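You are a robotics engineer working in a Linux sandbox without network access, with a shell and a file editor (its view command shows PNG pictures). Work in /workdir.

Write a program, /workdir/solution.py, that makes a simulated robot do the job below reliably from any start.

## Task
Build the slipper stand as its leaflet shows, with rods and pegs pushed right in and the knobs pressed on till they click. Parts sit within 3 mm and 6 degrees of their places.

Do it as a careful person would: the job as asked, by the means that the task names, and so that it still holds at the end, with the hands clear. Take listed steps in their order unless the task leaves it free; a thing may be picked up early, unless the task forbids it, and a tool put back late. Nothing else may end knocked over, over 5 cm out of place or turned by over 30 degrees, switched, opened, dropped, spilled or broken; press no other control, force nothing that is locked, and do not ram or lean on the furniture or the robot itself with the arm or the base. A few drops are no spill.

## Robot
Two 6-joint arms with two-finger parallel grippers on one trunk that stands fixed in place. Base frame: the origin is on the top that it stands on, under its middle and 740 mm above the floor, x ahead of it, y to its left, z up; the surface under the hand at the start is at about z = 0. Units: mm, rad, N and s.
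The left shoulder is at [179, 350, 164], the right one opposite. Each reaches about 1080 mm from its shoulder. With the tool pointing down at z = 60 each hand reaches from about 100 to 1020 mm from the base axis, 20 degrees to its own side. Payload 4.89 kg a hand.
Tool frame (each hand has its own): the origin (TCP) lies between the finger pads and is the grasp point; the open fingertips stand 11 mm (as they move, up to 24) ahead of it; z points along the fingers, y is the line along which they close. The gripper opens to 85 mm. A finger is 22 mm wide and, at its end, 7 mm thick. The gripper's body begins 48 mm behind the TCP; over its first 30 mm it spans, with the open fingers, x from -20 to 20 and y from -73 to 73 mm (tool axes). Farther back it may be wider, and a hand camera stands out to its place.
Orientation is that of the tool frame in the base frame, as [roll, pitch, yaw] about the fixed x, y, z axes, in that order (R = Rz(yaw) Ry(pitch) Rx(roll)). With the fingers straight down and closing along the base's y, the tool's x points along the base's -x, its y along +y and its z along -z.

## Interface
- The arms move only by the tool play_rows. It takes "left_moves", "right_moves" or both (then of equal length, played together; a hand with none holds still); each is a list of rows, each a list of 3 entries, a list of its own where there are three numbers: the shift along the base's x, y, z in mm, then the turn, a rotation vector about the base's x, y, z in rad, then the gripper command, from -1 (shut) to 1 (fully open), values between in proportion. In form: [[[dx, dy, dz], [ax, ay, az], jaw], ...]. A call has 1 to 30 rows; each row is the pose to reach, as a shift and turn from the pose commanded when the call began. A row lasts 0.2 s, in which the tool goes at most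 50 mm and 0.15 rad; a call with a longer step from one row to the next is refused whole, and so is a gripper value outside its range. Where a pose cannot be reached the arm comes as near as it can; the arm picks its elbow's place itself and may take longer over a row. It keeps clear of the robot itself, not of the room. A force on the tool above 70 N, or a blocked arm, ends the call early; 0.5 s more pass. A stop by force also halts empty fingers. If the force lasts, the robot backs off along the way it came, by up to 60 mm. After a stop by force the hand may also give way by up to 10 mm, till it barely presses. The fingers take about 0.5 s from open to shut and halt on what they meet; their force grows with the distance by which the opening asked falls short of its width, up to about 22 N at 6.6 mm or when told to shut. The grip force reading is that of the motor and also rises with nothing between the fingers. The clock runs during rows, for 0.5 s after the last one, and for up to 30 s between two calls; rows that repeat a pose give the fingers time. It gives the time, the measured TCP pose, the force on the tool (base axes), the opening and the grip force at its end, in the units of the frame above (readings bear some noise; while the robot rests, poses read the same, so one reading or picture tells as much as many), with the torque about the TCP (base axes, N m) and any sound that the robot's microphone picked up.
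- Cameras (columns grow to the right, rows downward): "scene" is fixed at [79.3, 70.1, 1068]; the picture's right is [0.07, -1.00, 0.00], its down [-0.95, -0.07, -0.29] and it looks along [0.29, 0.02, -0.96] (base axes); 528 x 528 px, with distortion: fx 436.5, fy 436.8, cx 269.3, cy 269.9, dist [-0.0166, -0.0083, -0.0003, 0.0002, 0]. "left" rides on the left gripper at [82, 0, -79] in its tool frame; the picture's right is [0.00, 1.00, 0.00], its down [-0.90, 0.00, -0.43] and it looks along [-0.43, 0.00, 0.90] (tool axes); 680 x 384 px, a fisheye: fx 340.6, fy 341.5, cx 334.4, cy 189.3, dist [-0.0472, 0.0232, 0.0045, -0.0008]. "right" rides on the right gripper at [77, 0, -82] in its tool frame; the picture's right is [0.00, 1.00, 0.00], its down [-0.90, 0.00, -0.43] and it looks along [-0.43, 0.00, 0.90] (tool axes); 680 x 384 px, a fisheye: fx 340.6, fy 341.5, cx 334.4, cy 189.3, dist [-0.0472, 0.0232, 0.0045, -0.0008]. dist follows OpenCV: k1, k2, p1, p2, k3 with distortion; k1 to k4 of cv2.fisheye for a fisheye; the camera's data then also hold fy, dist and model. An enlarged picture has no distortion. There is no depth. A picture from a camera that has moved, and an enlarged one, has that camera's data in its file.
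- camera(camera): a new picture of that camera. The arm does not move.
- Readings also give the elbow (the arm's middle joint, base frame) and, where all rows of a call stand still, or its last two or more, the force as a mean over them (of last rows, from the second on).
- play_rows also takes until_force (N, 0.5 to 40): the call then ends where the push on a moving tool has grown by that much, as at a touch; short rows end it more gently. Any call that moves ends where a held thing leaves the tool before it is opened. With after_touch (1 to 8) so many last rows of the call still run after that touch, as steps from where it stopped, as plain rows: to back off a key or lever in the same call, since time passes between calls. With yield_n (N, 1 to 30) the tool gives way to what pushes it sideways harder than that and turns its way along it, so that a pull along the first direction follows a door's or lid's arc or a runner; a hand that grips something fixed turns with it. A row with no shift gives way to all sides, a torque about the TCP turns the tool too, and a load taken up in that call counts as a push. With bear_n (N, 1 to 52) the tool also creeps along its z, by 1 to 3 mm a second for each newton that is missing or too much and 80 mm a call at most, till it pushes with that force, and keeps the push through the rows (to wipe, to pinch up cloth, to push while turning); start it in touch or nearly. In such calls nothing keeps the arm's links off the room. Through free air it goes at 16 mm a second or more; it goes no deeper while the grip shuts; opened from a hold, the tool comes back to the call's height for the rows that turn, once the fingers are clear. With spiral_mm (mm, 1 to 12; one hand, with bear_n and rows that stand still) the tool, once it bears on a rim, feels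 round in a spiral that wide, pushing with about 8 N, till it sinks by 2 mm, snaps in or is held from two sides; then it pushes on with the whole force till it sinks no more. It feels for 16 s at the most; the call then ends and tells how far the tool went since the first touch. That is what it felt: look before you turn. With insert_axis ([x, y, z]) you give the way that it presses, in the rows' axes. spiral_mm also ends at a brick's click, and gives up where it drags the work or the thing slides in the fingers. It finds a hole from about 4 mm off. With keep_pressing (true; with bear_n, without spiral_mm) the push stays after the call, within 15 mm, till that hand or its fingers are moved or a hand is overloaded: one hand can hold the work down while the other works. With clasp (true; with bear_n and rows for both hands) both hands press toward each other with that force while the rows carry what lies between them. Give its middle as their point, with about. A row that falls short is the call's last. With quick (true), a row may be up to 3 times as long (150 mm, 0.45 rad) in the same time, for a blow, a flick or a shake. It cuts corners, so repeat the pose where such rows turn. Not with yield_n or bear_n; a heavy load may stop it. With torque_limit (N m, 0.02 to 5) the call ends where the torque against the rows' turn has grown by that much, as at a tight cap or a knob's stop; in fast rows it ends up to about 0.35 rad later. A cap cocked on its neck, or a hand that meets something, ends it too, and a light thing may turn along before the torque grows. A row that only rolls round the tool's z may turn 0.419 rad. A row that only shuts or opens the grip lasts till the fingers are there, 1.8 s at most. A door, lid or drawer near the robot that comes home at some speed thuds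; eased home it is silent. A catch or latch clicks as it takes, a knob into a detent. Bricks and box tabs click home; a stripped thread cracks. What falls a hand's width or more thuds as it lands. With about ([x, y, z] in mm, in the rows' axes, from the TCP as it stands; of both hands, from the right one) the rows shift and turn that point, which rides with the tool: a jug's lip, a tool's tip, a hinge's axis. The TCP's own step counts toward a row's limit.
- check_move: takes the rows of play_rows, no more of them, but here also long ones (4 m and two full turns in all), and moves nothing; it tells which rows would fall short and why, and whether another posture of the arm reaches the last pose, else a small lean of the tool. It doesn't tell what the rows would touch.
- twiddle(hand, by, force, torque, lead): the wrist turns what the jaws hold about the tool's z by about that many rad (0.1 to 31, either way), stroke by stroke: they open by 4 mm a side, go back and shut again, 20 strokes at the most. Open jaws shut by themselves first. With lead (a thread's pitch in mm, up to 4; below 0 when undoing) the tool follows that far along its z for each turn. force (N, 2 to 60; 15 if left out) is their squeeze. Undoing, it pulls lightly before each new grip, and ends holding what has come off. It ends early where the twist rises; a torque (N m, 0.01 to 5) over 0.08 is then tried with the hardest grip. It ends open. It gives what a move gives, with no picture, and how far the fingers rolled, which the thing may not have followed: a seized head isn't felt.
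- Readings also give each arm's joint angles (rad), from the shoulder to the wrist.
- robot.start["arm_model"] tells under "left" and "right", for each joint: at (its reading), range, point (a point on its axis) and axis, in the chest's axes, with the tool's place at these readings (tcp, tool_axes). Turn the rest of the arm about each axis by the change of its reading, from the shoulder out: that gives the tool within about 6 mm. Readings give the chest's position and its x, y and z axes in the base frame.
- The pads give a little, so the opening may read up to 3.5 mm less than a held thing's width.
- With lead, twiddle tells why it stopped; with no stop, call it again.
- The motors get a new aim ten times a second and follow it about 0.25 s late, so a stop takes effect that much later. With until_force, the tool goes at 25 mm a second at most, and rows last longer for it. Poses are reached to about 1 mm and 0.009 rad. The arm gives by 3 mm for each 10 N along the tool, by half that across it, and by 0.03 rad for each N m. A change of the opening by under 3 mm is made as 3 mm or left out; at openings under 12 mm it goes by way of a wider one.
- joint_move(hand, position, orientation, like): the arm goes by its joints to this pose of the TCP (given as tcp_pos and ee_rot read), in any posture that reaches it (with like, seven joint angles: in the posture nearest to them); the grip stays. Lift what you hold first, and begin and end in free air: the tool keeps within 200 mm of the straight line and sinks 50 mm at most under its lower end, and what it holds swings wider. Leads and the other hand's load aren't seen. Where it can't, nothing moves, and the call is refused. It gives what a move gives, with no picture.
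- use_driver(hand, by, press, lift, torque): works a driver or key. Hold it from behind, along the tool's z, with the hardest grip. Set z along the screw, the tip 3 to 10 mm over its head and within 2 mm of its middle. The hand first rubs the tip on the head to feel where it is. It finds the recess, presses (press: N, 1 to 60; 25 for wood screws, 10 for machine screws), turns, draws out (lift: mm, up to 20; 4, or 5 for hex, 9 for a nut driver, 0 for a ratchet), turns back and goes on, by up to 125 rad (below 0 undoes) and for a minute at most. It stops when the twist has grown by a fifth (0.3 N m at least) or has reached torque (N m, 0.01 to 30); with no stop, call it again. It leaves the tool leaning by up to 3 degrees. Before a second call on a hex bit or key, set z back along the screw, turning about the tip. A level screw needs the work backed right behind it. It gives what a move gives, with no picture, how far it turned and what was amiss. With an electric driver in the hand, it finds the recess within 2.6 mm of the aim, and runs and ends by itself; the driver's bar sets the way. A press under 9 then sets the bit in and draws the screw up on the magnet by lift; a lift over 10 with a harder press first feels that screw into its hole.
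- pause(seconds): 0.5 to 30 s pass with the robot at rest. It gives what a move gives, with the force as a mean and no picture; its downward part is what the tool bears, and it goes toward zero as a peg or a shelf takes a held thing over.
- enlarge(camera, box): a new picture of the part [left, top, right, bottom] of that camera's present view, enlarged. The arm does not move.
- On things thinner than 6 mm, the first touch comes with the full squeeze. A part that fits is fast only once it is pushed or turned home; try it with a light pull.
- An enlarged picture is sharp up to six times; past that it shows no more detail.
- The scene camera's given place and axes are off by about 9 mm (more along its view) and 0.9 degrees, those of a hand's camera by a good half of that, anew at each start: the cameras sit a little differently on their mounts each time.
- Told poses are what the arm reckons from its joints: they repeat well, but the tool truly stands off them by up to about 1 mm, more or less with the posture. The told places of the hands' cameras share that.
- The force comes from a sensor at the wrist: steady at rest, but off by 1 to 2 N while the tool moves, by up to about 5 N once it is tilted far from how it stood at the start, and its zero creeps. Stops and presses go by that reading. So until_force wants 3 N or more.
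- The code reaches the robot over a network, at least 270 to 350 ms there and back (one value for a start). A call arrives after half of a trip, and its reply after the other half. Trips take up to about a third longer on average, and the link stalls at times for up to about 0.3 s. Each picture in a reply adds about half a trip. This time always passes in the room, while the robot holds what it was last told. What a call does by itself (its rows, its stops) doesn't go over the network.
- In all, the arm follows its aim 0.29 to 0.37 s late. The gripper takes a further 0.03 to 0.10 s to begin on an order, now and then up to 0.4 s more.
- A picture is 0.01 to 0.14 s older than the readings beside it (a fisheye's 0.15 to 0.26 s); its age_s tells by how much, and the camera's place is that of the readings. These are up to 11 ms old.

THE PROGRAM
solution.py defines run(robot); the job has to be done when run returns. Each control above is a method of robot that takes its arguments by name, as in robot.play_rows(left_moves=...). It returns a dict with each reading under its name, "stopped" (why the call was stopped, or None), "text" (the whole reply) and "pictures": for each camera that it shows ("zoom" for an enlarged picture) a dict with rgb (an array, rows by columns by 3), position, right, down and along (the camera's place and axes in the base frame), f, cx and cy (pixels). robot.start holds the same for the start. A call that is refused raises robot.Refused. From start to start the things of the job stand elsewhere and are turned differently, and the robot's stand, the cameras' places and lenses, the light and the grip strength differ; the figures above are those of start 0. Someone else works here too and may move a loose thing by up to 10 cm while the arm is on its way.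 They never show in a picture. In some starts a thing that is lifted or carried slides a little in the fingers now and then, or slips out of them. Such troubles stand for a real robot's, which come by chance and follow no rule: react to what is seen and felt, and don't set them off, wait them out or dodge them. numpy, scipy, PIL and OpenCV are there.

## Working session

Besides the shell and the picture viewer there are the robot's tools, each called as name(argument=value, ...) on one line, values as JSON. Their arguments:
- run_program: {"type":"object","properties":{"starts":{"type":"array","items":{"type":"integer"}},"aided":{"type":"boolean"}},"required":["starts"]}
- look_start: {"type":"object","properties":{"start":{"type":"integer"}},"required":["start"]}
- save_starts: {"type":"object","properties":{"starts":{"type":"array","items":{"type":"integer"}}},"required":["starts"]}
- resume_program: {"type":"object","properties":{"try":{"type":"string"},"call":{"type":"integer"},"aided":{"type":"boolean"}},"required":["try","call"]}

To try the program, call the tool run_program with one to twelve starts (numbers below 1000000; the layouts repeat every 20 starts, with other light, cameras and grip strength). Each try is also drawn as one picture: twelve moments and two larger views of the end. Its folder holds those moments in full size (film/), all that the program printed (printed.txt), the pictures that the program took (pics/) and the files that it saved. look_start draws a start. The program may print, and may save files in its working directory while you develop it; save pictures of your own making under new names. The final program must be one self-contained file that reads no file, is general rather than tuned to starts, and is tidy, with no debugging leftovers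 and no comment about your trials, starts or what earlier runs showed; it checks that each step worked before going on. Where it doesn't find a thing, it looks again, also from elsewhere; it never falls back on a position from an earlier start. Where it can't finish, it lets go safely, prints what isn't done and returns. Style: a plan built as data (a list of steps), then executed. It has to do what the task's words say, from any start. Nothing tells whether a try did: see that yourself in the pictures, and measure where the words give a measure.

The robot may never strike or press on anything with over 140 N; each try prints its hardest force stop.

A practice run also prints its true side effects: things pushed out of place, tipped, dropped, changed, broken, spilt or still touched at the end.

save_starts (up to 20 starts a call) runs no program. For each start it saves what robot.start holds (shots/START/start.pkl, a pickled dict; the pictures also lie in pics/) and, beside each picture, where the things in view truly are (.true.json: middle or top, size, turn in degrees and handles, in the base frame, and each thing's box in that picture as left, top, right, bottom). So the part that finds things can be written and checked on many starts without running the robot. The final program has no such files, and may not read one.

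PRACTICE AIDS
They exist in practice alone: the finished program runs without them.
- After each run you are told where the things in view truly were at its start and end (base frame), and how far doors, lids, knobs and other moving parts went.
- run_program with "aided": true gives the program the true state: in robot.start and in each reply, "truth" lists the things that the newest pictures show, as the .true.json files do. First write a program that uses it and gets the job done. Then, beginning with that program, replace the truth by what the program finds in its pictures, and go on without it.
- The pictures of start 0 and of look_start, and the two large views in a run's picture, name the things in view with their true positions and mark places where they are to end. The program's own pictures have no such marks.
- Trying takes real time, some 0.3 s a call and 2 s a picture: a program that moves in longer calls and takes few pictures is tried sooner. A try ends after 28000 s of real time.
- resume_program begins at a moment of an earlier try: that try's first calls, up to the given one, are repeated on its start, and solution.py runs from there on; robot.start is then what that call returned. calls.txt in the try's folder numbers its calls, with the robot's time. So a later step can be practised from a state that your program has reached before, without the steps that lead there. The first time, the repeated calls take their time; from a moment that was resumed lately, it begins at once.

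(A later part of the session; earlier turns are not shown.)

```bash
cd /workdir && cat src/a_geom.py src/b_shape.py src/c_fit.py
```

```text
"""Builds the slipper stand as its leaflet shows.

The hands' cameras find each part by its colour and outline and measure its pose by fitting its edges.
PLAN, at the end, lists the steps. Each one fetches a part, lines it up by sight, puts it in by feel and
checks it; a step that fails is begun again from what the cameras then show.
"""
import itertools
from dataclasses import dataclass
from typing import Callable

import cv2
import numpy as np
from scipy.optimize import least_squares
from scipy.spatial.transform import Rotation

# ---------------------------------------------------------------- frames (mm, 4x4 matrices)


def frame(x=0.0, y=0.0, z=0.0, yaw=0.0, pitch=0.0, roll=0.0):
    """A frame from its origin and its turns about z, y and x in degrees."""
    T = np.eye(4)
    T[:3, :3] = Rotation.from_euler("ZYX", [yaw, pitch, roll], degrees=True).as_matrix()
    T[:3, 3] = x, y, z
    return T


def twist(d):
    """A frame from a shift and a rotation vector."""
    T = np.eye(4)
    T[:3, :3] = Rotation.from_rotvec(d[3:6]).as_matrix()
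    T[:3, 3] = d[:3]
    return T


def untwist(T):
    return np.r_[T[:3, 3], Rotation.from_matrix(T[:3, :3]).as_rotvec()]


def shifted(T, d):
    T = T.copy()
    T[:3, 3] += d
    return T


def apply(T, points):
    return np.asarray(points, float) @ T[:3, :3].T + T[:3, 3]


def heading(T):
    return np.degrees(np.arctan2(T[1, 0], T[0, 0]))


def wrap(angle, period=360.0):
    return (angle + period / 2) % period - period / 2


def unit(v):
    return v / (np.linalg.norm(v, axis=-1, keepdims=True) + 1e-12)


inv = np.linalg.inv
norm = np.linalg.norm
UP = np.array([0.0, 0.0, 1.0])

# ---------------------------------------------------------------- shapes


class Shape:
    """The edges by which a thing is recognised, and convex solids that hide what lies behind."""

    def __init__(self, step=8.0):
        self.step = step
        self.points, self.tangents = np.zeros((0, 3)), np.zeros((0, 3))
        self.tubes, self.solids, self.corners = [], [], np.zeros((0, 3))

    def _add(self, points, tangents):
        self.points = np.vstack([self.points, points])
        self.tangents = np.vstack([self.tangents, np.broadcast_to(tangents, points.shape)])

    def line(self, a, b):
        a, b = np.array(a, float), np.array(b, float)
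        n = max(2, round(norm(b - a) / self.step))
        self._add(a + np.outer((np.arange(n) + 1) / (n + 1), b - a), unit(b - a))
        return self

    def loop(self, corners):
        for a, b in zip(corners, corners[1:] + corners[:1]):
            self.line(a, b)
        return self

    def rim(self, x, half_x, half_y, z):
        """A level rectangle."""
        return self.loop([(x + i * half_x, j * half_y, z) for i, j in ((-1, -1), (1, -1), (1, 1), (-1, 1))])

    def ring(self, x, y, z, radius):
        """A circle about an axis along x."""
        a = np.linspace(0, 2 * np.pi, max(12, round(2.5 * np.pi * radius / self.step)), endpoint=False)
        self._add(np.c_[0 * a + x, y + radius * np.cos(a), z + radius * np.sin(a)],
                  np.c_[0 * a, -np.sin(a), np.cos(a)])
        return self

    def solid(self, low, high):
        self.solids.append((np.vstack([np.eye(3), -np.eye(3)]), np.r_[high, np.negative(low)] - 0.25))
        self.corners = np.vstack([self.corners, list(itertools.product(*zip(low, high)))])
        return self

    def block(self, half_x, half_y, z0, z1, top=True, foot=True):
        for z in [z1] * top + [z0] * foot:
            self.rim(0, half_x, half_y, z)
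        for i, j in itertools.product((-1, 1), repeat=2):
            self.line((i * half_x, j * half_y, z0), (i * half_x, j * half_y, z1))
        return self.solid((-half_x, -half_y, z0), (half_x, half_y, z1))

    def tube(self, x0, x1, radius, outlined=True):
        """A cylinder on the x axis."""
        self.tubes += [(x0, x1, radius)] * outlined
        a = np.arange(12) * np.pi / 6
        normals = np.vstack([np.c_[0 * a, np.cos(a), np.sin(a)], [1, 0, 0], [-1, 0, 0]])
        self.solids.append((normals, np.r_[0 * a + 0.93 * radius, x1 - 0.2, -x0 - 0.2]))
        self.corners = np.vstack([self.corners, list(itertools.product((x0, x1), *[(-radius, radius)] * 2))])
        return self

    def outline(self, eye):
        """Points on the edges and their directions, for an eye given in the thing's frame."""
        points, tangents = [self.points], [self.tangents]
        for x0, x1, radius in self.tubes:
            n = max(4, round((x1 - x0) / self.step))
            x = x0 + (x1 - x0) * (np.arange(n) + 0.5) / n
            aside = np.arccos(min(1.0, radius / norm(eye[1:])))
            for a in np.arctan2(eye[2], eye[1]) + np.array([-aside, aside]):
                points.append(np.c_[x, 0 * x + radius * np.cos(a), 0 * x + radius * np.sin(a)])
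                tangents.append(np.tile([1.0, 0, 0], (n, 1)))
        return np.vstack(points), np.vstack(tangents)

    def hides(self, pose, points, eye):
        """Which of the points the thing at this pose hides from the eye."""
        local = inv(pose)
        start, end = apply(local, points), apply(local, eye)
        hidden = np.zeros(len(points), bool)
        for normals, offsets in self.solids:
            rate = (end - start) @ normals.T + 1e-9
            t = (offsets - start @ normals.T) / rate
            hidden |= np.where(rate < 0, t, 0).max(1).clip(0) < np.where(rate > 0, t, 1).min(1).clip(None, 1)
        return hidden


# ---------------------------------------------------------------- pictures and pose fitting


class View:
    """A picture with its camera's frame, and the things that stand in the way."""

    def __init__(self, picture):
        self.rgb = picture["rgb"]
        self.pose = np.eye(4)
        self.pose[:3, :3] = Rotation.from_matrix(
            np.column_stack([picture[k] for k in ("right", "down", "along")])).as_matrix()
        self.pose[:3, 3] = picture["position"]
        self.f = np.array([picture["f"], picture.get("fy", picture["f"])])
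        self.centre = np.array([picture["cx"], picture["cy"]])
        self.fisheye = picture["dist"] if picture.get("model") == "fisheye" else None
        self.blockers = []
        self.tones = cv2.GaussianBlur(self.rgb.astype(np.float32), (0, 0), 1.0) + 25

    @property
    def eye(self):
        return self.pose[:3, 3]

    def project(self, points):
        p = apply(inv(self.pose), points)
        if self.fisheye is None:
            return self.centre + self.f * p[..., :2] / p[..., 2:].clip(1e-3)
        angle = np.arctan2(norm(p[..., :2], axis=-1), p[..., 2]).clip(0, 1.4)
        angle = angle * (1 + sum(k * angle ** (2 * i + 2) for i, k in enumerate(self.fisheye)))
        return self.centre + self.f * unit(p[..., :2]) * angle[..., None]

    def shows(self, points, extra=()):
        uv = self.project(points)
        seen = ((uv > 4) & (uv < np.array(self.rgb.shape[1::-1]) - 5)).all(1)
        for shape, pose in self.blockers + list(extra):
            seen &= ~shape.hides(pose, points, self.eye)
        return seen

    def sample(self, image, uv):
        uv = uv.astype(np.float32)
        return cv2.remap(image, uv[..., 0], uv[..., 1], cv2.INTER_LINEAR, borderMode=cv2.BORDER_REPLICATE)


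def size_of(change):
    """The size of a change of colour, with hue counting for more than lightness."""
    grey = change.mean(-1, keepdims=True)
    return np.sqrt(grey[..., 0] ** 2 + 2 * ((change - grey) ** 2).sum(-1))


class Edges:
    """Contrast across a thing's expected edges in one view, and how a change of pose moves them."""
    PITCH = 0.1

    def __init__(self, view, shape, pose, reach):
        points, tangents = shape.outline(apply(inv(pose), view.eye))
        world, along = apply(pose, points), tangents @ pose[:3, :3].T
        rays = unit(world - view.eye)
        seen = view.shows(world, [(shape, pose)]) & (norm(np.cross(rays, along), axis=1) > 0.25)
        self.points, self.world, along, rays = points[seen], world[seen], along[seen], rays[seen]
        self.across = unit(np.cross(rays, along))
        self.by_pose = self.lever(pose)
        self.offsets = np.arange(-round(reach / self.PITCH), round(reach / self.PITCH) + 1) * self.PITCH
        self.contrast = self.slope = np.zeros((len(self.world), len(self.offsets)))
        if not len(self.world):
            return
        uv = view.project(self.world)
        du, dv = view.project(self.world + self.across) - uv, view.project(self.world + along) - uv
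        line = uv[:, None] + self.offsets[:, None] * du[:, None]
        pixel = unit(du)[:, None]
        spans = np.linspace(-0.2, 0.2, 5) * shape.step
        ahead, behind = (sum(view.sample(view.tones, line + s * dv[:, None] + side * pixel) for s in spans)
                         for side in (1, -1))
        self.contrast = size_of(np.log(ahead / behind))
        self.slope = size_of(ahead - behind)
        self.pixel = 1 / np.median(norm(du, axis=1))

    def lever(self, pose):
        """Movement across each edge per shift and turn in the axes of this frame."""
        normal = self.across @ pose[:3, :3]
        return np.c_[normal, np.cross(apply(inv(pose), self.world), normal)]

    def support(self, blur):
        """Evidence for an edge at each offset, from 0 to 1, spread out by `blur` mm."""
        floor = np.median(self.contrast, axis=1, keepdims=True)
        c = (self.contrast - floor).clip(0)
        size = 2 * round(blur / self.PITCH / 2) + 1
        c = cv2.dilate((c / (c + 0.05)).astype(np.float32), np.ones((1, size), np.uint8))
        return cv2.blur(c, (size, 1))

    def nearest(self, width):
        """Offset and weight of the most likely edge near each expected one."""
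        c, slope = self.contrast, self.slope
        peak = np.zeros(c.shape, bool)
        peak[:, 1:-1] = (slope[:, 1:-1] >= slope[:, :-2]) & (slope[:, 1:-1] > slope[:, 2:])
        k = (peak * c * np.exp(-0.5 * (self.offsets / width) ** 2)).argmax(1)
        rows = np.arange(len(c))
        strength = (c[rows, k] * peak[rows, k] - 0.015).clip(0)
        return self.offsets[k], strength / (strength + 0.03) / (1 + (self.offsets[k] / width * 2) ** 2) ** 2


def search(edges, spread, blur):
    """The change of pose, within about three times the spread, that most edges support."""
    support = np.vstack([e.support(blur) for e in edges])
    lever = np.vstack([e.by_pose for e in edges]) / Edges.PITCH
    rows, middle = np.arange(len(support)), support.shape[1] // 2
    random = np.random.default_rng(0)
    best = np.zeros((1, 6))
    for scale, count in ((1.3, 3000), (0.4, 1500), (0.15, 800), (0.06, 500)):
        tried = np.vstack([best, best[np.arange(count) % len(best)] + random.normal(size=(count, 6)) * spread * scale])
        k = (tried @ lever.T + middle + 0.5).astype(int).clip(0, 2 * middle)
        score = support[rows, k].mean(1) - 0.002 * ((tried / spread) ** 2).sum(1)
        best = tried[np.argsort(-score)[:25]]
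    return best[0]


def fit(shape, guess, views, spread, nearby=False):
    """Pose of a thing near a guess, and the share of its visible edges that the worst view shows there.

    The spread is the doubt in the guess: mm along and degrees about the thing's own axes."""
    spread = np.r_[spread[:3], np.radians(spread[3:])]
    reach = 2.5 * np.sqrt((spread[:3] ** 2).sum() + (norm(shape.corners, axis=1).max() * spread[3:].max()) ** 2)
    pose, share = guess, 0.0
    for stage in range(2 * nearby, 7):
        span = (reach, reach / 3, 1.0)[min(stage, 2)] + 2.0
        edges = [e for e in (Edges(v, shape, pose, span) for v in views) if len(e.world)]
        if sum(len(e.world) for e in edges) < 8:
            return guess, 0.0
        if stage < 2:
            pose = pose @ twist(search(edges, spread / (1, 3)[stage], span / 12))
            continue
        width = max(0.8 if stage < 4 else 0.5, 1.5 * edges[0].pixel)
        matches = [e.nearest(width) for e in edges]
        offset, weight = np.hstack(matches)
        lever = np.vstack([e.by_pose for e in edges])
        prior = (0.4 / spread) ** 2
        pose = pose @ twist(np.linalg.solve(lever.T * weight @ lever + np.diag(prior),
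                                            lever.T * weight @ offset - prior * untwist(inv(guess) @ pose)))
        share = min(float(np.mean(w > 0.1)) for _, w in matches)
    return pose, share


def follow(shape, pose, views, spread):
    """As fit, for a thing that has most likely stayed where it was."""
    stayed = fit(shape, pose, views, np.minimum(spread, 1.5), nearby=True)
    if stayed[1] > 0.85:
        return stayed
    moved = fit(shape, pose, views, spread)
    return moved if moved[1] > stayed[1] + 0.08 else stayed
```

```bash
cd /workdir && cat src/d_parts.py src/e_hand.py src/g_run.py
```

```text
# ---------------------------------------------------------------- the kit
# The stand's frame lies under the middle of the base, x to the right and y to the back as seen
# from the label. Rods and pegs point along their -x; a knob's bore opens toward its +x.

BASE_TOP, RECESS_FLOOR, BOARD_X = 24.0, 18.0, 81.0
ROD_Y, ROD_Z, ROD_END, KNOB_Z = 54.0, 116.0, 105.0, 115.4
RAIL_Z, PEG_Z, PEG_END = 134.0, 152.8, 120.0
TRAY_FLOOR = 5.0

BASE = (Shape(10).block(105, 75, 0, BASE_TOP, foot=False).rim(0, 66, 61, BASE_TOP)
        .rim(-BOARD_X, 6.55, 40.55, BASE_TOP).rim(BOARD_X, 6.55, 40.55, BASE_TOP))
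PLATE = Shape(8).rim(0, 65, 60, 6).solid((-65, -60, 0), (65, 60, 6)).solid((-52, -5, 6), (52, 5, 30))
BOARD = Shape(8).block(6, 70, 0, 110).block(6, 13, 110, 138, False, False).block(6, 40, -16, 0, top=False)
for face in (-6, 6):
    BOARD.ring(face, -ROD_Y, 92, 5.75).ring(face, ROD_Y, 92, 5.75).ring(face, 0, 128.8, 4.75)
ROD = Shape(6).tube(-99.5, 85, 5).tube(85, 101.5, 9.5).ring(85, 0, 0, 9.5).ring(-103, 0, 0, 2.5).ring(103, 0, 0, 8)
PEG = Shape(4).tube(-27, 10, 4).tube(10, 28.5, 7.5).ring(10, 0, 0, 7.5).ring(-30, 0, 0, 2).ring(30, 0, 0, 6)
KNOB = (Shape(3).tube(-9.5, 12.5, 11).tube(-12.5, -9.5, 8.6, outlined=False)
        .ring(12.5, 0, 0, 11).ring(-9.5, 0, 0, 11).ring(-12.5, 0, 0, 8))
ROD_STUB = Shape(1).tube(-97.5, -91, 5)
RAIL = (Shape(7).block(100, 22, 0, 14, foot=False).rim(0, 45.8, 2.6, 14)
        .rim(-BOARD_X, 6.6, 13.6, 14).rim(BOARD_X, 6.6, 13.6, 14))
SIGN = Shape(5).block(45, 2, 0, 32)


def ramp(x, zero, one):
    return ((x - zero) / (one - zero)).clip(0, 1)


def tint(rgb, cast=(0.0, 0.0)):
    """Red over green and green over blue as logarithms, less the camera's cast, and lightness."""
    c = np.log(np.asarray(rgb, np.float32) + 8)
    return c[..., 0] - c[..., 1] - cast[0], c[..., 1] - c[..., 2] - cast[1], c.mean(-1)


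def red(a, b, light):
    return ramp(a - b, 0.0, 0.12) * ramp(a, 0.1, 0.2)


def bright_red(a, b, light):
    return ramp(a - b, 0.25, 0.55)


def brass(a, b, light):
    return ramp(b, 0.55, 0.8) * ramp(b - a, 0.25, 0.45)


def wood(a, b, light):
    return ramp(a, 0.04, 0.12) * ramp(b - a, 0.02, 0.12) * ramp(b, 0.9, 0.7)


def green(a, b, light):
    return ramp(a, -0.02, -0.08)


def black(a, b, light):
    return ramp(a, -0.08, -0.03) * ramp(np.maximum(a, b), 0.3, 0.2) * ramp(light, 0.1, -0.15)


def white(a, b, light):
    return ramp(a, -0.08, -0.03) * ramp(np.maximum(a, b), 0.36, 0.26) * ramp(light, -0.1, 0.25)


@dataclass(frozen=True)
class Kind:
    """A kind of thing as it lies ready."""
    name: str
    shape: Shape
    colour: Callable
    rest: float             # height of its frame
    level: float            # height at which its outline is seen from above
    outline: tuple          # rectangles (x from, x to, half width) that it fills
    holes: tuple = ()       # rectangles within them
    period: float = 180.0   # turn after which it looks the same
    round: bool = False
    lying: float = None     # height of its frame over a flat top on which it has come to lie


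KINDS = {k.name: k for k in (
    Kind("tray", Shape(), green, 0, 12, ((-146, 146, 123.5),)),
    Kind("base", BASE, red, 0, 24, ((-105, 105, 75),), ((-66, 66, 61), (-87.5, -74.5, 40.5), (74.5, 87.5, 40.5))),
    Kind("heel plate", PLATE, black, 5, 11, ((-65, 65, 60),), lying=0),
    Kind("side board", BOARD, wood, 22, 132, ((-6, 6, 70),)),
    Kind("rod", ROD, brass, 22.3, 22.3, ((-103, 85, 5), (85, 103, 9.5)), period=360, round=True, lying=7.4),
    Kind("knob", KNOB, black, 22.3, 22.3, ((-12.5, 12.5, 11),), round=True, lying=11),
    Kind("cross rail", RAIL, red, 13, 26, ((-100, 100, 22),), ((-87.5, -74.5, 13.6), (74.5, 87.5, 13.6)), lying=0),
    Kind("peg", PEG, bright_red, 22.3, 22.3, ((-30, 10, 4), (10, 30, 7.5)), period=360, round=True, lying=7),
    Kind("sign", SIGN, white, 6, 38, ((-45, 45, 2),)))}


def spot(kind, view, centre, radius, cast):
    """Where things of this kind lie within `radius` of a point: (score, pose), the best first."""
    size = max(max(abs(v) for v in r) for r in kind.outline)
    scale = 2.0 if size > 80 and not kind.round else 1.5
    n = int((radius + 1.3 * size) / scale)
    x, y = np.meshgrid(*[np.arange(-n, n + 1) * scale] * 2)
    ground = np.dstack([x + centre[0], y + centre[1], 0 * x + kind.level])
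    uv = view.project(ground)
    blur = 0.4 * norm(uv[n, n + 1] - uv[n, n]) + 0.3
    rgb = view.sample(cv2.GaussianBlur(view.rgb.astype(np.float32), (0, 0), blur), uv)
    inside = ((uv > 0) & (uv < np.array(view.rgb.shape[1::-1]) - 1)).all(2)
    a, b, light = tint(rgb, cast)
    colour = kind.colour(a, b, light - np.median(tint(view.rgb[::8, ::8])[2])) * inside
    layers = np.dstack([light, 1.5 * a, 1.5 * b, colour]).astype(np.float32)
    best, best_yaw = np.zeros(x.shape, np.float32), np.zeros(x.shape)

    def mean_over(image, x0, x1, y0, y1):
        """At each pixel, the mean over a rectangle that lies so from it."""
        box = cv2.blur(image, (max(1, round((x1 - x0) / scale)), max(1, round((y1 - y0) / scale))))
        return np.roll(box, (-round((y0 + y1) / 2 / scale), -round((x0 + x1) / 2 / scale)), (0, 1))

    for yaw in np.arange(0, kind.period, np.clip(np.degrees(1.6 * scale / size), 1.5, 8)):
        turn = cv2.getRotationMatrix2D((n, n), yaw, 1.0)
        turned = cv2.warpAffine(layers, turn, x.shape)
        dx, dy = (norm(cv2.Sobel(turned[..., :3], -1, *d, scale=0.25), axis=2) for d in ((1, 0), (0, 1)))
        across_x, across_y = ((p - q).clip(0) for p, q in ((dx, dy), (dy, dx)))
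        across_x = cv2.dilate(across_x / (across_x + 0.06), np.ones((1, 3), np.uint8))
        across_y = cv2.dilate(across_y / (across_y + 0.06), np.ones((3, 1), np.uint8))
        sides = []
        for x0, x1, half in kind.outline + kind.holes:
            sides += [((x1 - x0) ** 0.5, mean_over(across_y, x0, x1, s, s)) for s in (-half, half)]
            sides += [((2 * half) ** 0.5, mean_over(across_x, s, s, -half, half)) for s in (x0, x1)]
        edges = sum(w * m for w, m in sides) / sum(w for w, _ in sides)
        colour = np.ascontiguousarray(turned[..., 3])
        filled = sum(mean_over(colour, x0, x1, -half, half) for x0, x1, half in kind.outline) / len(kind.outline)
        if kind.colour is not wood:
            x0, x1, half = kind.outline[0][0] - 8, kind.outline[-1][1] + 8, kind.outline[-1][2] + 8
            filled *= 1 - 0.8 * (sum(mean_over(colour, x0, x1, s, s) for s in (-half, half))
                                 + sum(mean_over(colour, s, s, -half, half) for s in (x0, x1))) / 4
        score = cv2.warpAffine(edges * np.sqrt(filled.clip(0)), turn, x.shape, flags=cv2.WARP_INVERSE_MAP)
        best_yaw[score > best] = yaw
        best = np.maximum(best, score)
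    best[np.hypot(x, y) > radius] = 0
    found = []
    for _ in range(4):
        i = np.unravel_index(best.argmax(), best.shape)
        found.append((float(best[i]), frame(*ground[i][:2], kind.rest, best_yaw[i])))
        local = apply(inv(found[-1][1]), ground)
        for x0, x1, half in kind.outline:
            best[(abs(local[..., 0] - (x0 + x1) / 2) < max(x1 - x0, 35)) & (abs(local[..., 1]) < half + 20)] = 0
    return found


def coloured(kind, view, pose, cast):
    """Whether a thing at this pose shows its own colour, as far as it is in view."""
    x0, x1, half = kind.outline[-1]
    points = apply(pose, [(x, y, kind.level - kind.rest) for x in np.linspace(x0, x1, 11)[2:-2] for y in (-half / 2, 0, half / 2)])
    points = points[view.shows(points)]
    if not len(points):
        return False
    a, b, light = tint(view.sample(view.rgb, view.project(points[None])), cast)
    return kind.colour(a, b, light - np.median(tint(view.rgb[::8, ::8])[2])).mean() > 0.2


def colour_cast(view):
    """How far this camera's colours are off, judged by the table's wood."""
    a, b, _ = tint(view.rgb[::4, ::4])
    table = (a > 0.1) & (b > a) & (b < 0.65)
    return (np.median(a[table]) - 0.25, np.median(b[table]) - 0.36) if table.any() else (0.0, 0.0)


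# ---------------------------------------------------------------- the hands

FINGERS_DOWN = np.diag([-1.0, 1.0, -1.0, 1.0])
CAMERA_AT = np.array([77.0, 0.0, -81.0])
CAMERA_PITCH = 25.5
FULL_OPEN = 85.0


class Trouble(Exception):
    """Something did not go as planned."""


class Moved(Trouble):
    """The stand is no longer where it was."""


def tool(x=0.0, y=0.0, z=0.0, yaw=0.0, tilt=0.0, roll=0.0):
    """A tool frame with the fingers down and the camera looking toward `yaw`."""
    return frame(x, y, z, yaw, tilt, roll) @ FINGERS_DOWN


def tool_yaw(T):
    return heading(frame(yaw=-90) @ T[:, [1, 0, 2, 3]])


def fingertip(width):
    """How far the fingertips stand ahead of the TCP at this opening."""
    return 57.15 * np.sqrt(1 - (width / 114.3 - 0.087) ** 2) - 33.3


def gripper_shape(width):
    shape, tip = Shape().solid((-40, -75, -200), (22, 75, -46)), fingertip(width)
    for side in (-1, 1):
        inner, outer = sorted([side * (width / 2 - 0.5), side * (width / 2 + 15)])
        shape.solid((-12, inner, -48), (12, outer, tip + 1.5))
        inner, outer = sorted([side * max(width / 2 - 8, 4), side * 75])
        shape.solid((-20, inner, -48), (20, outer, tip - 36))
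    return shape


HULL = np.array([point for x, y, z in (((-20, 20), (-73, -25, 25, 73), (-48, -78)),
                                       ((-40, 40), (-45, 0, 45), (-90, -150)),
                                       ((60, 100), (-25, 25), (-55, -100))) for point in itertools.product(x, y, z)])


class Hand:
    """One arm. Its frames are in the world: what the arm tells, with its calibrated errors removed."""

    def __init__(self, robot, side):
        self.robot, self.side = robot, side
        self.sign = 1 if side == "left" else -1
        self.axis = np.array(robot.start["arm_model"][side]["point"][0][:2])
        self.mount_error, self.shift_error, self.lean_error = np.eye(4), np.zeros(3), np.zeros(3)
        self.snapped = False
        self.read(robot.start)
        self.aim, self.aim_known, self.opening = self.told, True, FULL_OPEN
        self.lens = View(robot.start["pictures"][side])
        self.mount = inv(self.told) @ self.lens.pose
        self.load = self.hold = self.taken_at = None
        self.idle = self.force

    def read(self, reply):
        def own(name):
            return np.array(reply[f"{self.side}_{name}"], float)
        self.told = frame(*own("tcp_pos"), *np.degrees(own("ee_rot")[::-1]))
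        self.force, self.torque = own("contact_force"), own("ft_torque")
        self.width, self.joints = float(own("gripper_width")), own("joint angles")
        self.snapped |= any("snap" in line for line in reply.get("text", "").splitlines() if "heard" in line)

    def to_world(self, told):
        T = shifted(told, self.shift_error)
        T[:3, :3] = Rotation.from_rotvec(self.lean_error).as_matrix() @ T[:3, :3]
        return T

    def to_told(self, world):
        T = shifted(world, -self.shift_error)
        T[:3, :3] = Rotation.from_rotvec(-self.lean_error).as_matrix() @ T[:3, :3]
        return T

    @property
    def pose(self):
        return self.to_world(self.told)

    @property
    def goal(self):
        return self.to_world(self.aim)

    @property
    def holds(self):
        """Whether the fingers are as far apart as the part that they took is wide."""
        return abs(self.width - self.hold.width) < 3

    def wrist_turn(self, pose):
        """Where the last joint stands at this pose, in degrees, counted the way that yaw is."""
        x, y = pose[:2, 3] - 142 * pose[:2, 2] - self.axis
        pan = np.arctan2(y, x) + self.sign * np.arcsin(min(1.0, 133 / np.hypot(x, y)))
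        return wrap(tool_yaw(pose) - np.degrees(pan))

    def line(self, start, end, step=45.0):
        """Frames along a straight move that turns the way in which the wrist has room."""
        turn = wrap(tool_yaw(end) - tool_yaw(start))
        turn += 360 * round((self.wrist_turn(end) - self.wrist_turn(start) - turn) / 360)
        rest = Rotation.from_matrix((inv(start) @ frame(yaw=-turn) @ end)[:3, :3]).as_rotvec()
        shift = end[:3, 3] - start[:3, 3]
        count = int(max(1, np.ceil(norm(shift) / step), np.ceil((abs(np.radians(turn)) + norm(rest)) / 0.14)))
        path = []
        for k in np.arange(1, count + 1) / count:
            T = frame(yaw=k * turn) @ start @ twist(np.r_[0, 0, 0, k * rest])
            T[:3, 3] = start[:3, 3] + k * shift
            path.append(T)
        return path

    def rows(self, path):
        jaw = float(np.clip(2 * self.opening / FULL_OPEN - 1, -1, 1))
        told = [self.to_told(T) for T in path]
        return [[(T[:3, 3] - self.aim[:3, 3]).tolist(),
                 Rotation.from_matrix(T[:3, :3] @ self.aim[:3, :3].T).as_rotvec().tolist(), jaw] for T in told]

    def play(self, path, **options):
        """Run along the frames. Returns why the hand stopped short, or None."""
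        for first in range(0, len(path), 20):
            part, start = path[first:first + 20], self.aim
            reply = self.robot.play_rows(**{f"{self.side}_moves": self.rows(part)}, **options)
            self.read(reply)
            self.aim = self.to_told(part[-1])
            short = reply["stopped"] or ("out of reach" if "out of reach" in reply["text"] else None)
            self.aim_known &= not short and "bear_n" not in options
            if short and "until_force" in options:
                way = unit(self.aim[:3, 3] - start[:3, 3])
                self.aim = shifted(self.aim, way * (way @ (self.told[:3, 3] - self.aim[:3, 3])))
            elif short or "bear_n" in options:
                self.aim = self.told
            if short:
                return short
        return None

    def settle(self):
        """After a stop the commanded pose is in doubt. A move by the joints, on the spot, sets it anew."""
        if not self.aim_known or norm((self.told - self.aim)[:3, 3]) > 2:
            log("settle", self.aim_known, (self.told - self.aim)[:3, 3])
            self.aim, self.aim_known = self.told, True
            self.read(self.robot.joint_move(
                hand=self.side, position=self.aim[:3, 3].tolist(), like=self.joints.tolist(),
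                orientation=Rotation.from_matrix(self.aim[:3, :3]).as_euler("xyz").tolist()))

    def move(self, *goals, step=45.0, **options):
        """Go by straight lines on which nothing is expected to be in the way."""
        path = [self.goal]
        for goal in goals:
            path += self.line(path[-1], goal, step)
        short = self.play(path[1:], **options)
        if short:
            raise Trouble(f"the {self.side} hand was stopped: {short}")

    def feel(self, shift, force, step=3.0):
        """Move by `shift` until the push has grown by `force`. Returns whether it met something."""
        return bool(self.play(self.line(self.goal, shifted(self.goal, shift), step), until_force=force))

    def turn_to(self, goal, point, axis):
        """Take up a frame exactly. The arm ignores small turns, so it first rolls a little about an axis."""
        about = frame(*apply(goal, point))
        self.move(about @ twist(np.r_[0, 0, 0, 0.026 * axis]) @ inv(about) @ goal, goal)

    def placing(self, pose, rolls):
        """The tool's frame that has the held part at this pose. A part that rolls is turned till the fingers are upright."""
        down = inv(self.load)[:3, 2]
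        return pose @ frame(roll=-np.degrees(np.arctan2(down[1], -down[2])) * rolls) @ inv(self.load)

    def home_in(self, goal, point):
        """Without turning, bring a point of the tool's frame to where the goal would have it."""
        return self.feel(apply(goal, point) - apply(self.pose, point), 5, 5)

    def set_opening(self, opening):
        self.opening = opening
        self.play([self.goal] * 3)

    def rest(self, seconds=0.5):
        self.read(self.robot.pause(seconds=seconds))

    def reaches(self, *goals):
        path = [self.goal]
        for goal in goals:
            path += self.line(path[-1], goal, 400)
        return "every row is in reach" in self.robot.check_move(
            **{f"{self.side}_moves": self.rows(path[1:][::-1][::len(path) // 30 + 1][::-1])})["text"]

    def camera_at(self, told):
        return self.to_world(told) @ self.mount @ self.mount_error

    def snap(self, points):
        """An enlarged picture of the part of the camera's view that holds these points."""
        self.lens.pose = self.camera_at(self.told)
        uv, size = self.lens.project(points), np.array(self.lens.rgb.shape[1::-1])
        low, high = (uv.min(0) - 8).clip(0, size - 40), (uv.max(0) + 8).clip(40, size)
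        box = [int(v) for v in np.r_[low, np.maximum(high, low + 40)]]
        view = View(self.robot.enlarge(camera=self.side, box=box)["pictures"]["zoom"])
        self.told = view.tcp = view.pose @ inv(self.mount)
        view.pose = self.camera_at(self.told)
        view.blockers.append((gripper_shape(self.width), self.pose))
        return view


def vantage(target, distance, yaw, tilt=0.0, above=10.0):
    """The tool frame from which the camera sees a point `above` degrees above its axis."""
    T = tool(yaw=yaw, tilt=tilt)
    angle = np.radians(CAMERA_PITCH - above)
    sight = CAMERA_AT + distance * np.array([-np.sin(angle), 0, np.cos(angle)])
    return shifted(T, np.array(target, float) - T[:3, :3] @ sight)




def run(robot):
    job = Job(robot)
    for number, step in enumerate(PLAN):
        if not job.perform(step):
            job.let_go()
            print("Not done: " + "; ".join(left.title for left in PLAN[number:]))
            return
    print("The slipper stand is built.")
```

```bash
cd /workdir && ls runs | tail -15; cat x5.py; ls runs/040_start16; tail -60 runs/040_start16/printed.txt | cut -c1-200
```

```text
039_start43
039_start44
039_start46
039_start47
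039_start50
039_start51
039_start52
039_start53
039_start55
040_start16
040_start19
040_start2
040_start26
040_start46
040_start6
def run(robot):
    import traceback
    job=Job(Spy(robot))
    try:
        job.perform(PLAN[0])
        for name,side in (("sign","right"),("side board","left")):
            hand=job.hands[side]; kind=KINDS[name]; job.park(job.other(hand))
            for k in range(4):
                real=hand.move
                def move(*g,**o):
                    if o.get('step')==10:
                        path=hand.line(hand.goal,shifted(hand.goal,30*UP),10); hand.play(path)
                        hand.opening=hand.width+1.5; hand.play([shifted(hand.goal,10*UP)]*3); hand.load=None
                        raise Trouble("dropped")
                    return real(*g,**o)
                hand.move=move
                try: job.fetch(hand,kind)
                except Trouble as t: OUT.append(name[:4]+':'+str(t)[:22]); last=str(t)
                del hand.move
                hand.set_opening(hand.width+12); hand.move(shifted(hand.goal,80*UP)); job.park(hand)
                if last.startswith('no '): break
    except Exception: print(traceback.format_exc()[-900:]); OUT.append('CRASH')
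    print(' '*3000); print(OUT)
calls.txt
film
film.png
fit001.pkl
fit002.pkl
fit003.pkl
fit004.pkl
fit005.pkl
fit006.pkl
fit007.pkl
fit008.pkl
fit009.pkl
fit010.pkl
fit011.pkl
fit012.pkl
fit013.pkl
fit014.pkl
fit015.pkl
fit016.pkl
fit017.pkl
fit018.pkl
fit019.pkl
fit020.pkl
fit021.pkl
fit022.pkl
fit023.pkl
fit024.pkl
fit025.pkl
fit026.pkl
fit027.pkl
fit028.pkl
fit029.pkl
fit030.pkl
fit031.pkl
fit032.pkl
fit033.pkl
fit034.pkl
fit035.pkl
fit036.pkl
fit037.pkl
fit038.pkl
fit039.pkl
fit040.pkl
fit041.pkl
fit042.pkl
fit043.pkl
fit044.pkl
fit045.pkl
fit046.pkl
fit047.pkl
fit048.pkl
fit049.pkl
fit050.pkl
fit051.pkl
fit052.pkl
fit053.pkl
fit054.pkl
fit055.pkl
fit056.pkl
fit057.pkl
fit058.pkl
fit059.pkl
fit060.pkl
fit061.pkl
fit062.pkl
fit063.pkl
fit064.pkl
fit065.pkl
fit066.pkl
fit067.pkl
fit068.pkl
fit069.pkl
fit070.pkl
fit071.pkl
fit072.pkl
fit073.pkl
fit074.pkl
fit075.pkl
fit076.pkl
fit077.pkl
fit078.pkl
fit079.pkl
fit080.pkl
fit081.pkl
fit082.pkl
fit083.pkl
fit084.pkl
fit085.pkl
fit086.pkl
fit087.pkl
fit088.pkl
fit089.pkl
fit090.pkl
fit091.pkl
fit092.pkl
fit093.pkl
fit094.pkl
fit095.pkl
fit096.pkl
fit097.pkl
fit098.pkl
fit099.pkl
fit100.pkl
fit101.pkl
fit102.pkl
fit103.pkl
fit104.pkl
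fit105.pkl
fit106.pkl
fit107.pkl
fit108.pkl
fit109.pkl
fit110.pkl
fit111.pkl
fit112.pkl
fit113.pkl
fit114.pkl
fit115.pkl
fit116.pkl
fit117.pkl
fit118.pkl
fit119.pkl
fit120.pkl
fit121.pkl
fit122.pkl
fit123.pkl
pics
printed.txt
solution.py
   #120 r n6  [514.9, -20.2, 260.8] F [-0.3, -0.3, -0.5] M [0.04, -0.05, -0.04] w 18.0 
   fit100 SIGN (466.0 -41.1 3.9|y-87.6 p0.0 r-0.0) 0.34
   fit101 SIGN~ (465.9 -41.6 3.9|y-87.6 p0.2 r-0.1) 0.40
   fit102 SIGN~ (466.0 -41.1 3.9|y-87.6 p-0.0 r-0.0) 0.95
   #122 r n6  [422.3, -138.1, 268.8] F [0.7, 0.1, -0.2] M [-0.03, 0.1, -0.03] w 18.0 
   #124 r n6  [484.3, -111.0, 260.2] F [0.6, -0.9, -1.0] M [0.1, 0.07, -0.04] w 18.0 
   fit103 SIGN (421.3 -138.8 5.3|y-87.3 p-0.0 r0.5) 0.57
   fit104 SIGN~ (421.3 -138.9 5.3|y-87.2 p-0.0 r0.6) 0.54
   fit105 SIGN~ (421.3 -138.7 5.3|y-87.3 p-0.1 r0.5) 0.66
   #126 r n6  [444.4, -137.8, 269.1] F [0.4, -0.2, 0.0] M [0.05, 0.06, -0.03] w 18.0 
   #128 r n6  [506.7, -110.5, 260.8] F [0.3, -0.4, -0.6] M [0.03, 0.04, -0.04] w 18.0 
   fit106 SIGN (454.3 -130.3 4.9|y-87.3 p0.0 r-0.0) 0.61
   fit107 SIGN~ (454.3 -130.2 4.9|y-87.3 p0.0 r0.1) 0.66
   fit108 SIGN~ (454.3 -130.7 4.9|y-87.3 p0.2 r-0.1) 0.71
   #130 r n6  [414.5, -190.7, 422.8] F [0.0, -0.6, -0.6] M [0.09, 0.01, -0.03] w 18.0 
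found sign [(0.72, '(427.0 -137.5 6.0|y91.7 p0.0 r0.0)'), (0.68, '(449.5 -137.5 6.0|y94.7 p0.0 r0.0)'), (0.62, '(460.0 -44.5 6.0|y91.7 p0.0 r0.0)'), (0.59, '(509.5 -80.5 6.0|y15.3 p0.0 r0.0)')]
   #132 r n5  [452.5, -44.3, 269.7] F [0.7, 0.2, 0.6] M [-0.04, 0.08, 0.01] w 18.0 
   #134 r n6  [515.0, -18.6, 260.8] F [0.1, -0.5, -0.5] M [0.06, 0.02, -0.03] w 18.0 
   fit109 SIGN (466.1 -41.0 5.3|y-87.7 p0.0 r-0.0) 0.40
   fit110 SIGN~ (466.1 -41.0 5.3|y-87.7 p0.0 r-0.1) 0.39
   fit111 SIGN~ (466.1 -40.8 5.3|y-87.6 p-0.1 r-0.0) 0.95
   #136 r n6  [422.6, -137.8, 268.9] F [0.7, 0.4, 0.5] M [-0.05, 0.11, -0.02] w 18.0 
   #138 r n6  [483.8, -110.8, 260.4] F [0.4, -0.6, -0.9] M [0.05, 0.04, -0.05] w 18.0 
   fit112 SIGN (421.3 -138.8 5.6|y-87.3 p-0.0 r0.5) 0.55
   fit113 SIGN~ (421.3 -138.8 5.6|y-87.2 p-0.0 r0.6) 0.59
   fit114 SIGN~ (421.3 -138.8 5.6|y-87.3 p-0.0 r0.6) 0.66
   #140 r n6  [444.6, -138.0, 269.7] F [0.2, 0.3, 0.3] M [-0.05, 0.06, -0.02] w 18.0 
   #142 r n6  [506.4, -111.4, 260.6] F [-0.1, -0.4, -0.5] M [0.04, -0.04, -0.03] w 18.0 
   fit115 SIGN (454.5 -131.0 4.1|y-87.1 p0.0 r0.2) 0.26
   fit116 SIGN~ (454.4 -131.0 4.1|y-87.2 p-0.0 r0.3) 0.59
   fit117 SIGN~ (454.2 -131.0 4.1|y-87.1 p0.0 r0.0) 0.69
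   #144 r n8  [288.0, 15.8, 422.7] F [0.4, -0.1, -1.3] M [0.03, 0.07, -0.03] w 18.0 
found sign []
   #146 r n6  [433.2, -191.0, 422.7] F [0.1, -0.1, -0.9] M [-0.01, 0.02, -0.03] w 18.0 
found sign [(0.72, '(427.3 -138.7 6.0|y91.7 p0.0 r0.0)'), (0.67, '(451.3 -138.7 6.0|y91.7 p0.0 r0.0)'), (0.6, '(505.3 -81.7 6.0|y18.3 p0.0 r0.0)'), (0.31, '(583.3 -126.7 6.0|y9.2 p0.0 r0.0)')]
   #148 r n4  [422.2, -139.3, 269.0] F [0.6, 0.1, 0.6] M [0.0, 0.09, 0.02] w 18.0 
   #150 r n6  [484.0, -112.2, 260.3] F [0.1, -0.9, -1.0] M [0.11, 0.03, -0.07] w 18.0 
   fit118 SIGN (421.6 -139.1 4.0|y-87.3 p-0.0 r0.5) 0.57
   fit119 SIGN~ (421.6 -139.1 4.0|y-87.3 p-0.1 r0.6) 0.59
   fit120 SIGN~ (421.6 -139.1 4.0|y-87.3 p-0.0 r0.6) 0.66
   #152 r n6  [446.5, -139.2, 269.7] F [0.8, 0.1, 0.3] M [0.0, 0.13, -0.03] w 18.0 
   #154 r n6  [508.1, -112.5, 260.9] F [0.1, -0.8, -0.8] M [0.07, 0.01, -0.04] w 18.0 
   fit121 SIGN (454.8 -134.3 4.0|y-87.3 p-0.0 r0.0) 0.47
   fit122 SIGN~ (454.7 -134.2 4.0|y-87.2 p-0.0 r0.1) 0.51
   fit123 SIGN~ (454.4 -134.6 4.0|y-87.3 p0.1 r-0.2) 0.72
   #156 r n8  [288.1, -190.6, 422.3] F [0.2, -0.3, -0.6] M [0.03, 0.03, -0.05] w 18.0 
found sign []
   #158 r n12  [291.6, 275.9, 421.4] F [0.4, 0.1, -0.6] M [-0.04, 0.06, -0.02] w 18.0 right hand out of reach, approached as far as the arm can: row 12 (row 12: joint 3 at its end (1 is at the shoulde
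   #159 r n3  [292.2, 275.5, 421.7] F [0.2, -0.2, -0.8] M [0.02, 0.01, -0.03] w 30.0 
   #160 r n2  [291.7, 274.4, 424.4] F [0.3, -0.2, -0.6] M [0.01, 0.05, -0.01] w 30.0 right hand out of reach, approached as far as the arm can: row 1 (row 1: joint 3 at its end (1 is at the shoulder);
Traceback (most recent call last):
  File "solution.py", line 1630, in run
    hand.set_opening(hand.width+12); hand.move(shifted(hand.goal,80*UP)); job.park(hand)
                                     ~~~~~~~~~^^^^^^^^^^^^^^^^^^^^^^^^^^
  File "solution.py", line 609, in move
    raise Trouble(f"the {self.side} hand was stopped: {short}")
<run_path>.Trouble: the right hand was stopped: out of reach

                                                                                                                                                                                                        
['sign:dropped', 'sign:dropped', 'sign:the right hand was sto', 'CRASH']
```

```bash
cd /workdir && cat dbg.py v.py x2.py; tail -40 runs/040_start19/printed.txt | cut -c1-200
```

```text
import pickle, os
np.set_printoptions(precision=2,suppress=True,linewidth=200)
def pp(T): return '(%.1f %.1f %.1f|y%.1f p%.1f r%.1f)'%(*T[:3,3],*Rotation.from_matrix(T[:3,:3]).as_euler('ZYX',degrees=True))
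class Spy:
    """logs calls, saves pictures and the job's state"""
    def __init__(s,robot): s.r=robot; s.start=robot.start; s.n=0; s.Refused=robot.Refused; s.truth=None
    def __getattr__(s,k):
        f=getattr(s.r,k)
        def g(**kw):
            r=f(**kw); s.n+=1; s.truth=r.get('truth',s.truth)
            if k=='play_rows':
                h='left' if 'left_moves' in kw else 'right'
                o={a:b for a,b in kw.items() if not a.endswith('moves')}
                extra=[l for l in r['text'].split('\n') if not l.startswith(('left_','right_','chest','t:','head pan','right joints','left joints'))]
                print('   #%d %s n%d'%(s.n,h[0],len(kw[h+'_moves'])),o or '',r[h+'_tcp_pos'],'F',r[h+'_contact_force'],'M',r[h+'_ft_torque'],'w',r[h+'_gripper_width'],' / '.join(extra).replace('the force on the tool changed by as much as was asked; the commanded pose now lies on the row\'s line, as far along as the tool got','TOUCH')[:330])
            return r
        return g
_fit=fit; _nfit=[0]
def fit(shape,guess,views,spread,*a,**k):
    r=_fit(shape,guess,views,spread,*a,**k); _nfit[0]+=1
    name=[n for n,v in globals().items() if v is shape and n.isupper()]; name=name[0] if name else 'X'
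    d=untwist(inv(guess)@r[0])
    print('   fit%03d %s%s %s %.2f'%(_nfit[0],name,'~'*bool(k),pp(r[0]),r[1]))
    out=[]
    for v in views:
        out.append(dict(jpg=cv2.imencode('.jpg',v.rgb,[1,93])[1],pose=v.pose,f=v.f,centre=v.centre,blockers=[(b.solids,T) for b,T in v.blockers]))
    pickle.dump(dict(name=name,guess=guess,spread=spread,views=out,pose=r[0],share=r[1]),open('fit%03d.pkl'%_nfit[0],'wb'))
    return r
OUT=[]; _step=[0]
def log(*a):
    print(*a)
    if a[0]=='=== step': _step[0]=a[1]
    if str(a[0]).startswith('TROUBLE'): OUT.append('%d:%s'%(_step[0],str(a[1]).replace('the ','')[:60]))
def load_state(robot,path):
    d,hs=pickle.load(open(path,'rb'))
    job=Job.__new__(Job); job.__dict__.update(d); job.robot=robot; job.hands={}
    for s,v in hs.items():
        h=Hand.__new__(Hand); h.__dict__.update(v); h.robot=robot; job.hands[s]=h
        L=View.__new__(View); L.__dict__.update(v['lens']); h.lens=L
    job.left,job.right=job.hands['left'],job.hands['right']
    robot.n=d.get('ncall',248)
    job.left_at=[]; job.failed_grips=[]; job.mounted=[PLAN[i] for i in d['mounted_i']]
    return job
def save_state(job,tag):
    d={k:v for k,v in job.__dict__.items() if k not in('robot','hands','left','right','mounted')}
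    d['ncall']=job.robot.n
    d['mounted_i']=[PLAN.index(s) for s in job.mounted]
    hs={s:{k:(v if k!='lens' else {a:b for a,b in v.__dict__.items() if a!='tones'}) for k,v in h.__dict__.items() if k not in('robot','reply','hold')} for s,h in job.hands.items()}
    print('STATE',tag,'after call',job.robot.n)
    pickle.dump((d,hs),open('state_%s.pkl'%tag,'wb'))
exec(open('/workdir/dev.py').read())
def load_fit(run,n):
    d=pickle.load(open(sorted(glob.glob(f'/workdir/runs/{run}/fit{int(n):03d}.pkl'))[0],'rb'))
    vs=[]
    for x in d['views']:
        v=View.__new__(View); v.rgb=cv2.imdecode(x['jpg'],1); v.pose=x['pose']; v.f=x['f']; v.centre=x['centre']; v.fisheye=None
        v.blockers=[]
        for sol,T in x['blockers']:
            s=Shape(); s.solids=sol; v.blockers.append((s,T))
        v.tones=cv2.GaussianBlur(v.rgb.astype(np.float32),(0,0),1.0)+25; vs.append(v)
    d['views']=vs; return d
def bright(im,g=0.6): return (255*(im/255.)**g).astype(np.uint8)
if __name__=='__main__':
    ims=[]
    for a in sys.argv[3:]:
        raw=a.endswith('r'); a=a.rstrip('r'); n,_,k=a.partition('.')
        d=load_fit(sys.argv[1],n); v=d['views'][int(k or -1)]
        im=bright(np.ascontiguousarray(v.rgb[:,:,::-1]),0.7)
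        if not raw: im=overlay(v,globals()[d['name']] if d['name'] in globals() else BASE,d['pose'],im)
        cv2.putText(im,a,(5,25),0,0.8,(0,255,0),2); ims.append(im)
    size=int(sys.argv[2]); sheet(ims,min(len(ims),1400//size),size=size)
def run(robot):
    import traceback
    job=Job(Spy(robot)) if not RESUME else load_state(Spy(robot),RESUME)
    try:
        for i,step in enumerate(PLAN):
            if i<FIRST or i>LAST: continue
            if not job.perform(step): OUT.append('GAVE UP'); break
            save_state(job,str(i))
    except Exception: print(traceback.format_exc()[-900:]); OUT.append('CRASH')
    print(' '*3000); print(OUT)
   fit096 SIGN~ (444.3 -41.7 4.4|y-96.2 p-0.0 r-0.0) 0.29
   #132 r n6  [395.9, -134.4, 269.1] F [-0.3, 0.4, -0.2] M [-0.05, -0.04, 0.0] w 16.1 
   #134 r n6  [458.1, -107.9, 260.7] F [-0.8, 0.0, 0.3] M [0.0, -0.15, 0.0] w 16.1 
   fit097 SIGN (394.5 -135.7 2.5|y-90.8 p-0.0 r-0.2) 0.34
   fit098 SIGN~ (394.4 -135.7 2.6|y-90.8 p-0.0 r-0.2) 0.83
   fit099 SIGN~ (394.6 -135.9 2.5|y-90.8 p0.1 r-0.2) 0.34
   #136 r n6  [418.3, -138.3, 270.0] F [-0.2, 0.4, -0.3] M [-0.04, -0.03, -0.02] w 16.1 
   #138 r n6  [480.7, -110.4, 260.2] F [-0.7, -0.1, -0.7] M [0.0, -0.08, 0.0] w 16.1 
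   fit100 SIGN (429.4 -130.4 1.8|y-90.8 p-0.0 r0.3) 0.46
   fit101 SIGN~ (429.3 -130.3 1.8|y-90.9 p0.1 r0.3) 0.51
   fit102 SIGN~ (429.7 -130.4 1.8|y-90.8 p-0.0 r0.5) 0.66
   #140 r n8  [288.8, 23.7, 423.2] F [0.1, -0.4, -0.3] M [0.05, -0.02, -0.05] w 16.1 
found sign [(0.38, '(262.9 -134.8 6.0|y88.6 p0.0 r0.0)'), (0.32, '(219.4 -133.3 6.0|y88.6 p0.0 r0.0)')]
   #142 r n6  [422.1, -190.5, 422.8] F [-0.7, 0.0, -0.4] M [-0.01, -0.07, -0.03] w 16.1 
found sign [(0.71, '(401.5 -136.0 6.0|y88.6 p0.0 r0.0)'), (0.69, '(425.5 -137.5 6.0|y88.6 p0.0 r0.0)'), (0.44, '(449.5 -91.0 6.0|y9.2 p0.0 r0.0)'), (0.34, '(268.0 -232.0 6.0|y94.7 p0.0 r0.0)')]
   #144 r n4  [397.3, -136.7, 269.8] F [-0.3, 0.2, 0.3] M [-0.01, -0.08, 0.0] w 16.1 
   #146 r n6  [459.2, -109.0, 260.3] F [-0.7, 0.1, 0.2] M [-0.02, -0.11, 0.0] w 16.1 
   fit103 SIGN (394.5 -136.6 2.4|y-90.8 p-0.0 r-0.1) 0.34
   fit104 SIGN~ (394.3 -136.5 2.4|y-90.8 p-0.0 r-0.3) 0.83
   fit105 SIGN~ (394.6 -136.7 2.4|y-90.9 p0.0 r-0.1) 0.34
   #148 r n6  [421.0, -137.9, 269.6] F [0.2, 0.8, -0.4] M [-0.1, 0.01, -0.03] w 16.1 
   #150 r n6  [482.4, -110.7, 260.6] F [-0.4, 0.3, 0.1] M [-0.05, -0.06, 0.01] w 16.1 
   fit106 SIGN (429.5 -133.8 1.9|y-90.8 p-0.0 r0.3) 0.60
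   fit107 SIGN~ (429.4 -133.8 1.9|y-90.8 p-0.1 r0.2) 0.64
   fit108 SIGN~ (429.6 -133.8 1.9|y-90.8 p-0.0 r0.3) 0.62
   #152 r n8  [288.7, -189.9, 423.0] F [0.1, 0.1, -0.3] M [-0.01, 0.01, -0.01] w 16.1 
found sign [(0.36, '(259.6 -231.4 6.0|y85.6 p0.0 r0.0)'), (0.32, '(216.1 -231.4 6.0|y85.6 p0.0 r0.0)')]
   #154 r n12  [296.7, 273.1, 421.8] F [-0.3, -0.3, -0.2] M [0.04, -0.02, -0.02] w 16.1 right hand out of reach, approached as far as the arm can: row 11 (row 11: joint 3 at its end (1 is at the shoul
   #155 r n3  [296.8, 272.9, 421.6] F [-0.2, -0.2, -0.2] M [0.03, -0.02, -0.03] w 28.0 
   #156 r n2  [296.1, 271.6, 424.7] F [-0.4, 0.1, -0.5] M [-0.04, -0.03, -0.02] w 28.0 right hand out of reach, approached as far as the arm can: row 1 (row 1: joint 3 at its end (1 is at the shoulder
Traceback (most recent call last):
  File "solution.py", line 1630, in run
    hand.set_opening(hand.width+12); hand.move(shifted(hand.goal,80*UP)); job.park(hand)
                                     ~~~~~~~~~^^^^^^^^^^^^^^^^^^^^^^^^^^
  File "solution.py", line 609, in move
    raise Trouble(f"the {self.side} hand was stopped: {short}")
<run_path>.Trouble: the right hand was stopped: out of reach

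                                                                                                                                                                                                        
['sign:dropped', 'sign:dropped', 'sign:the right hand was sto', 'CRASH']
```

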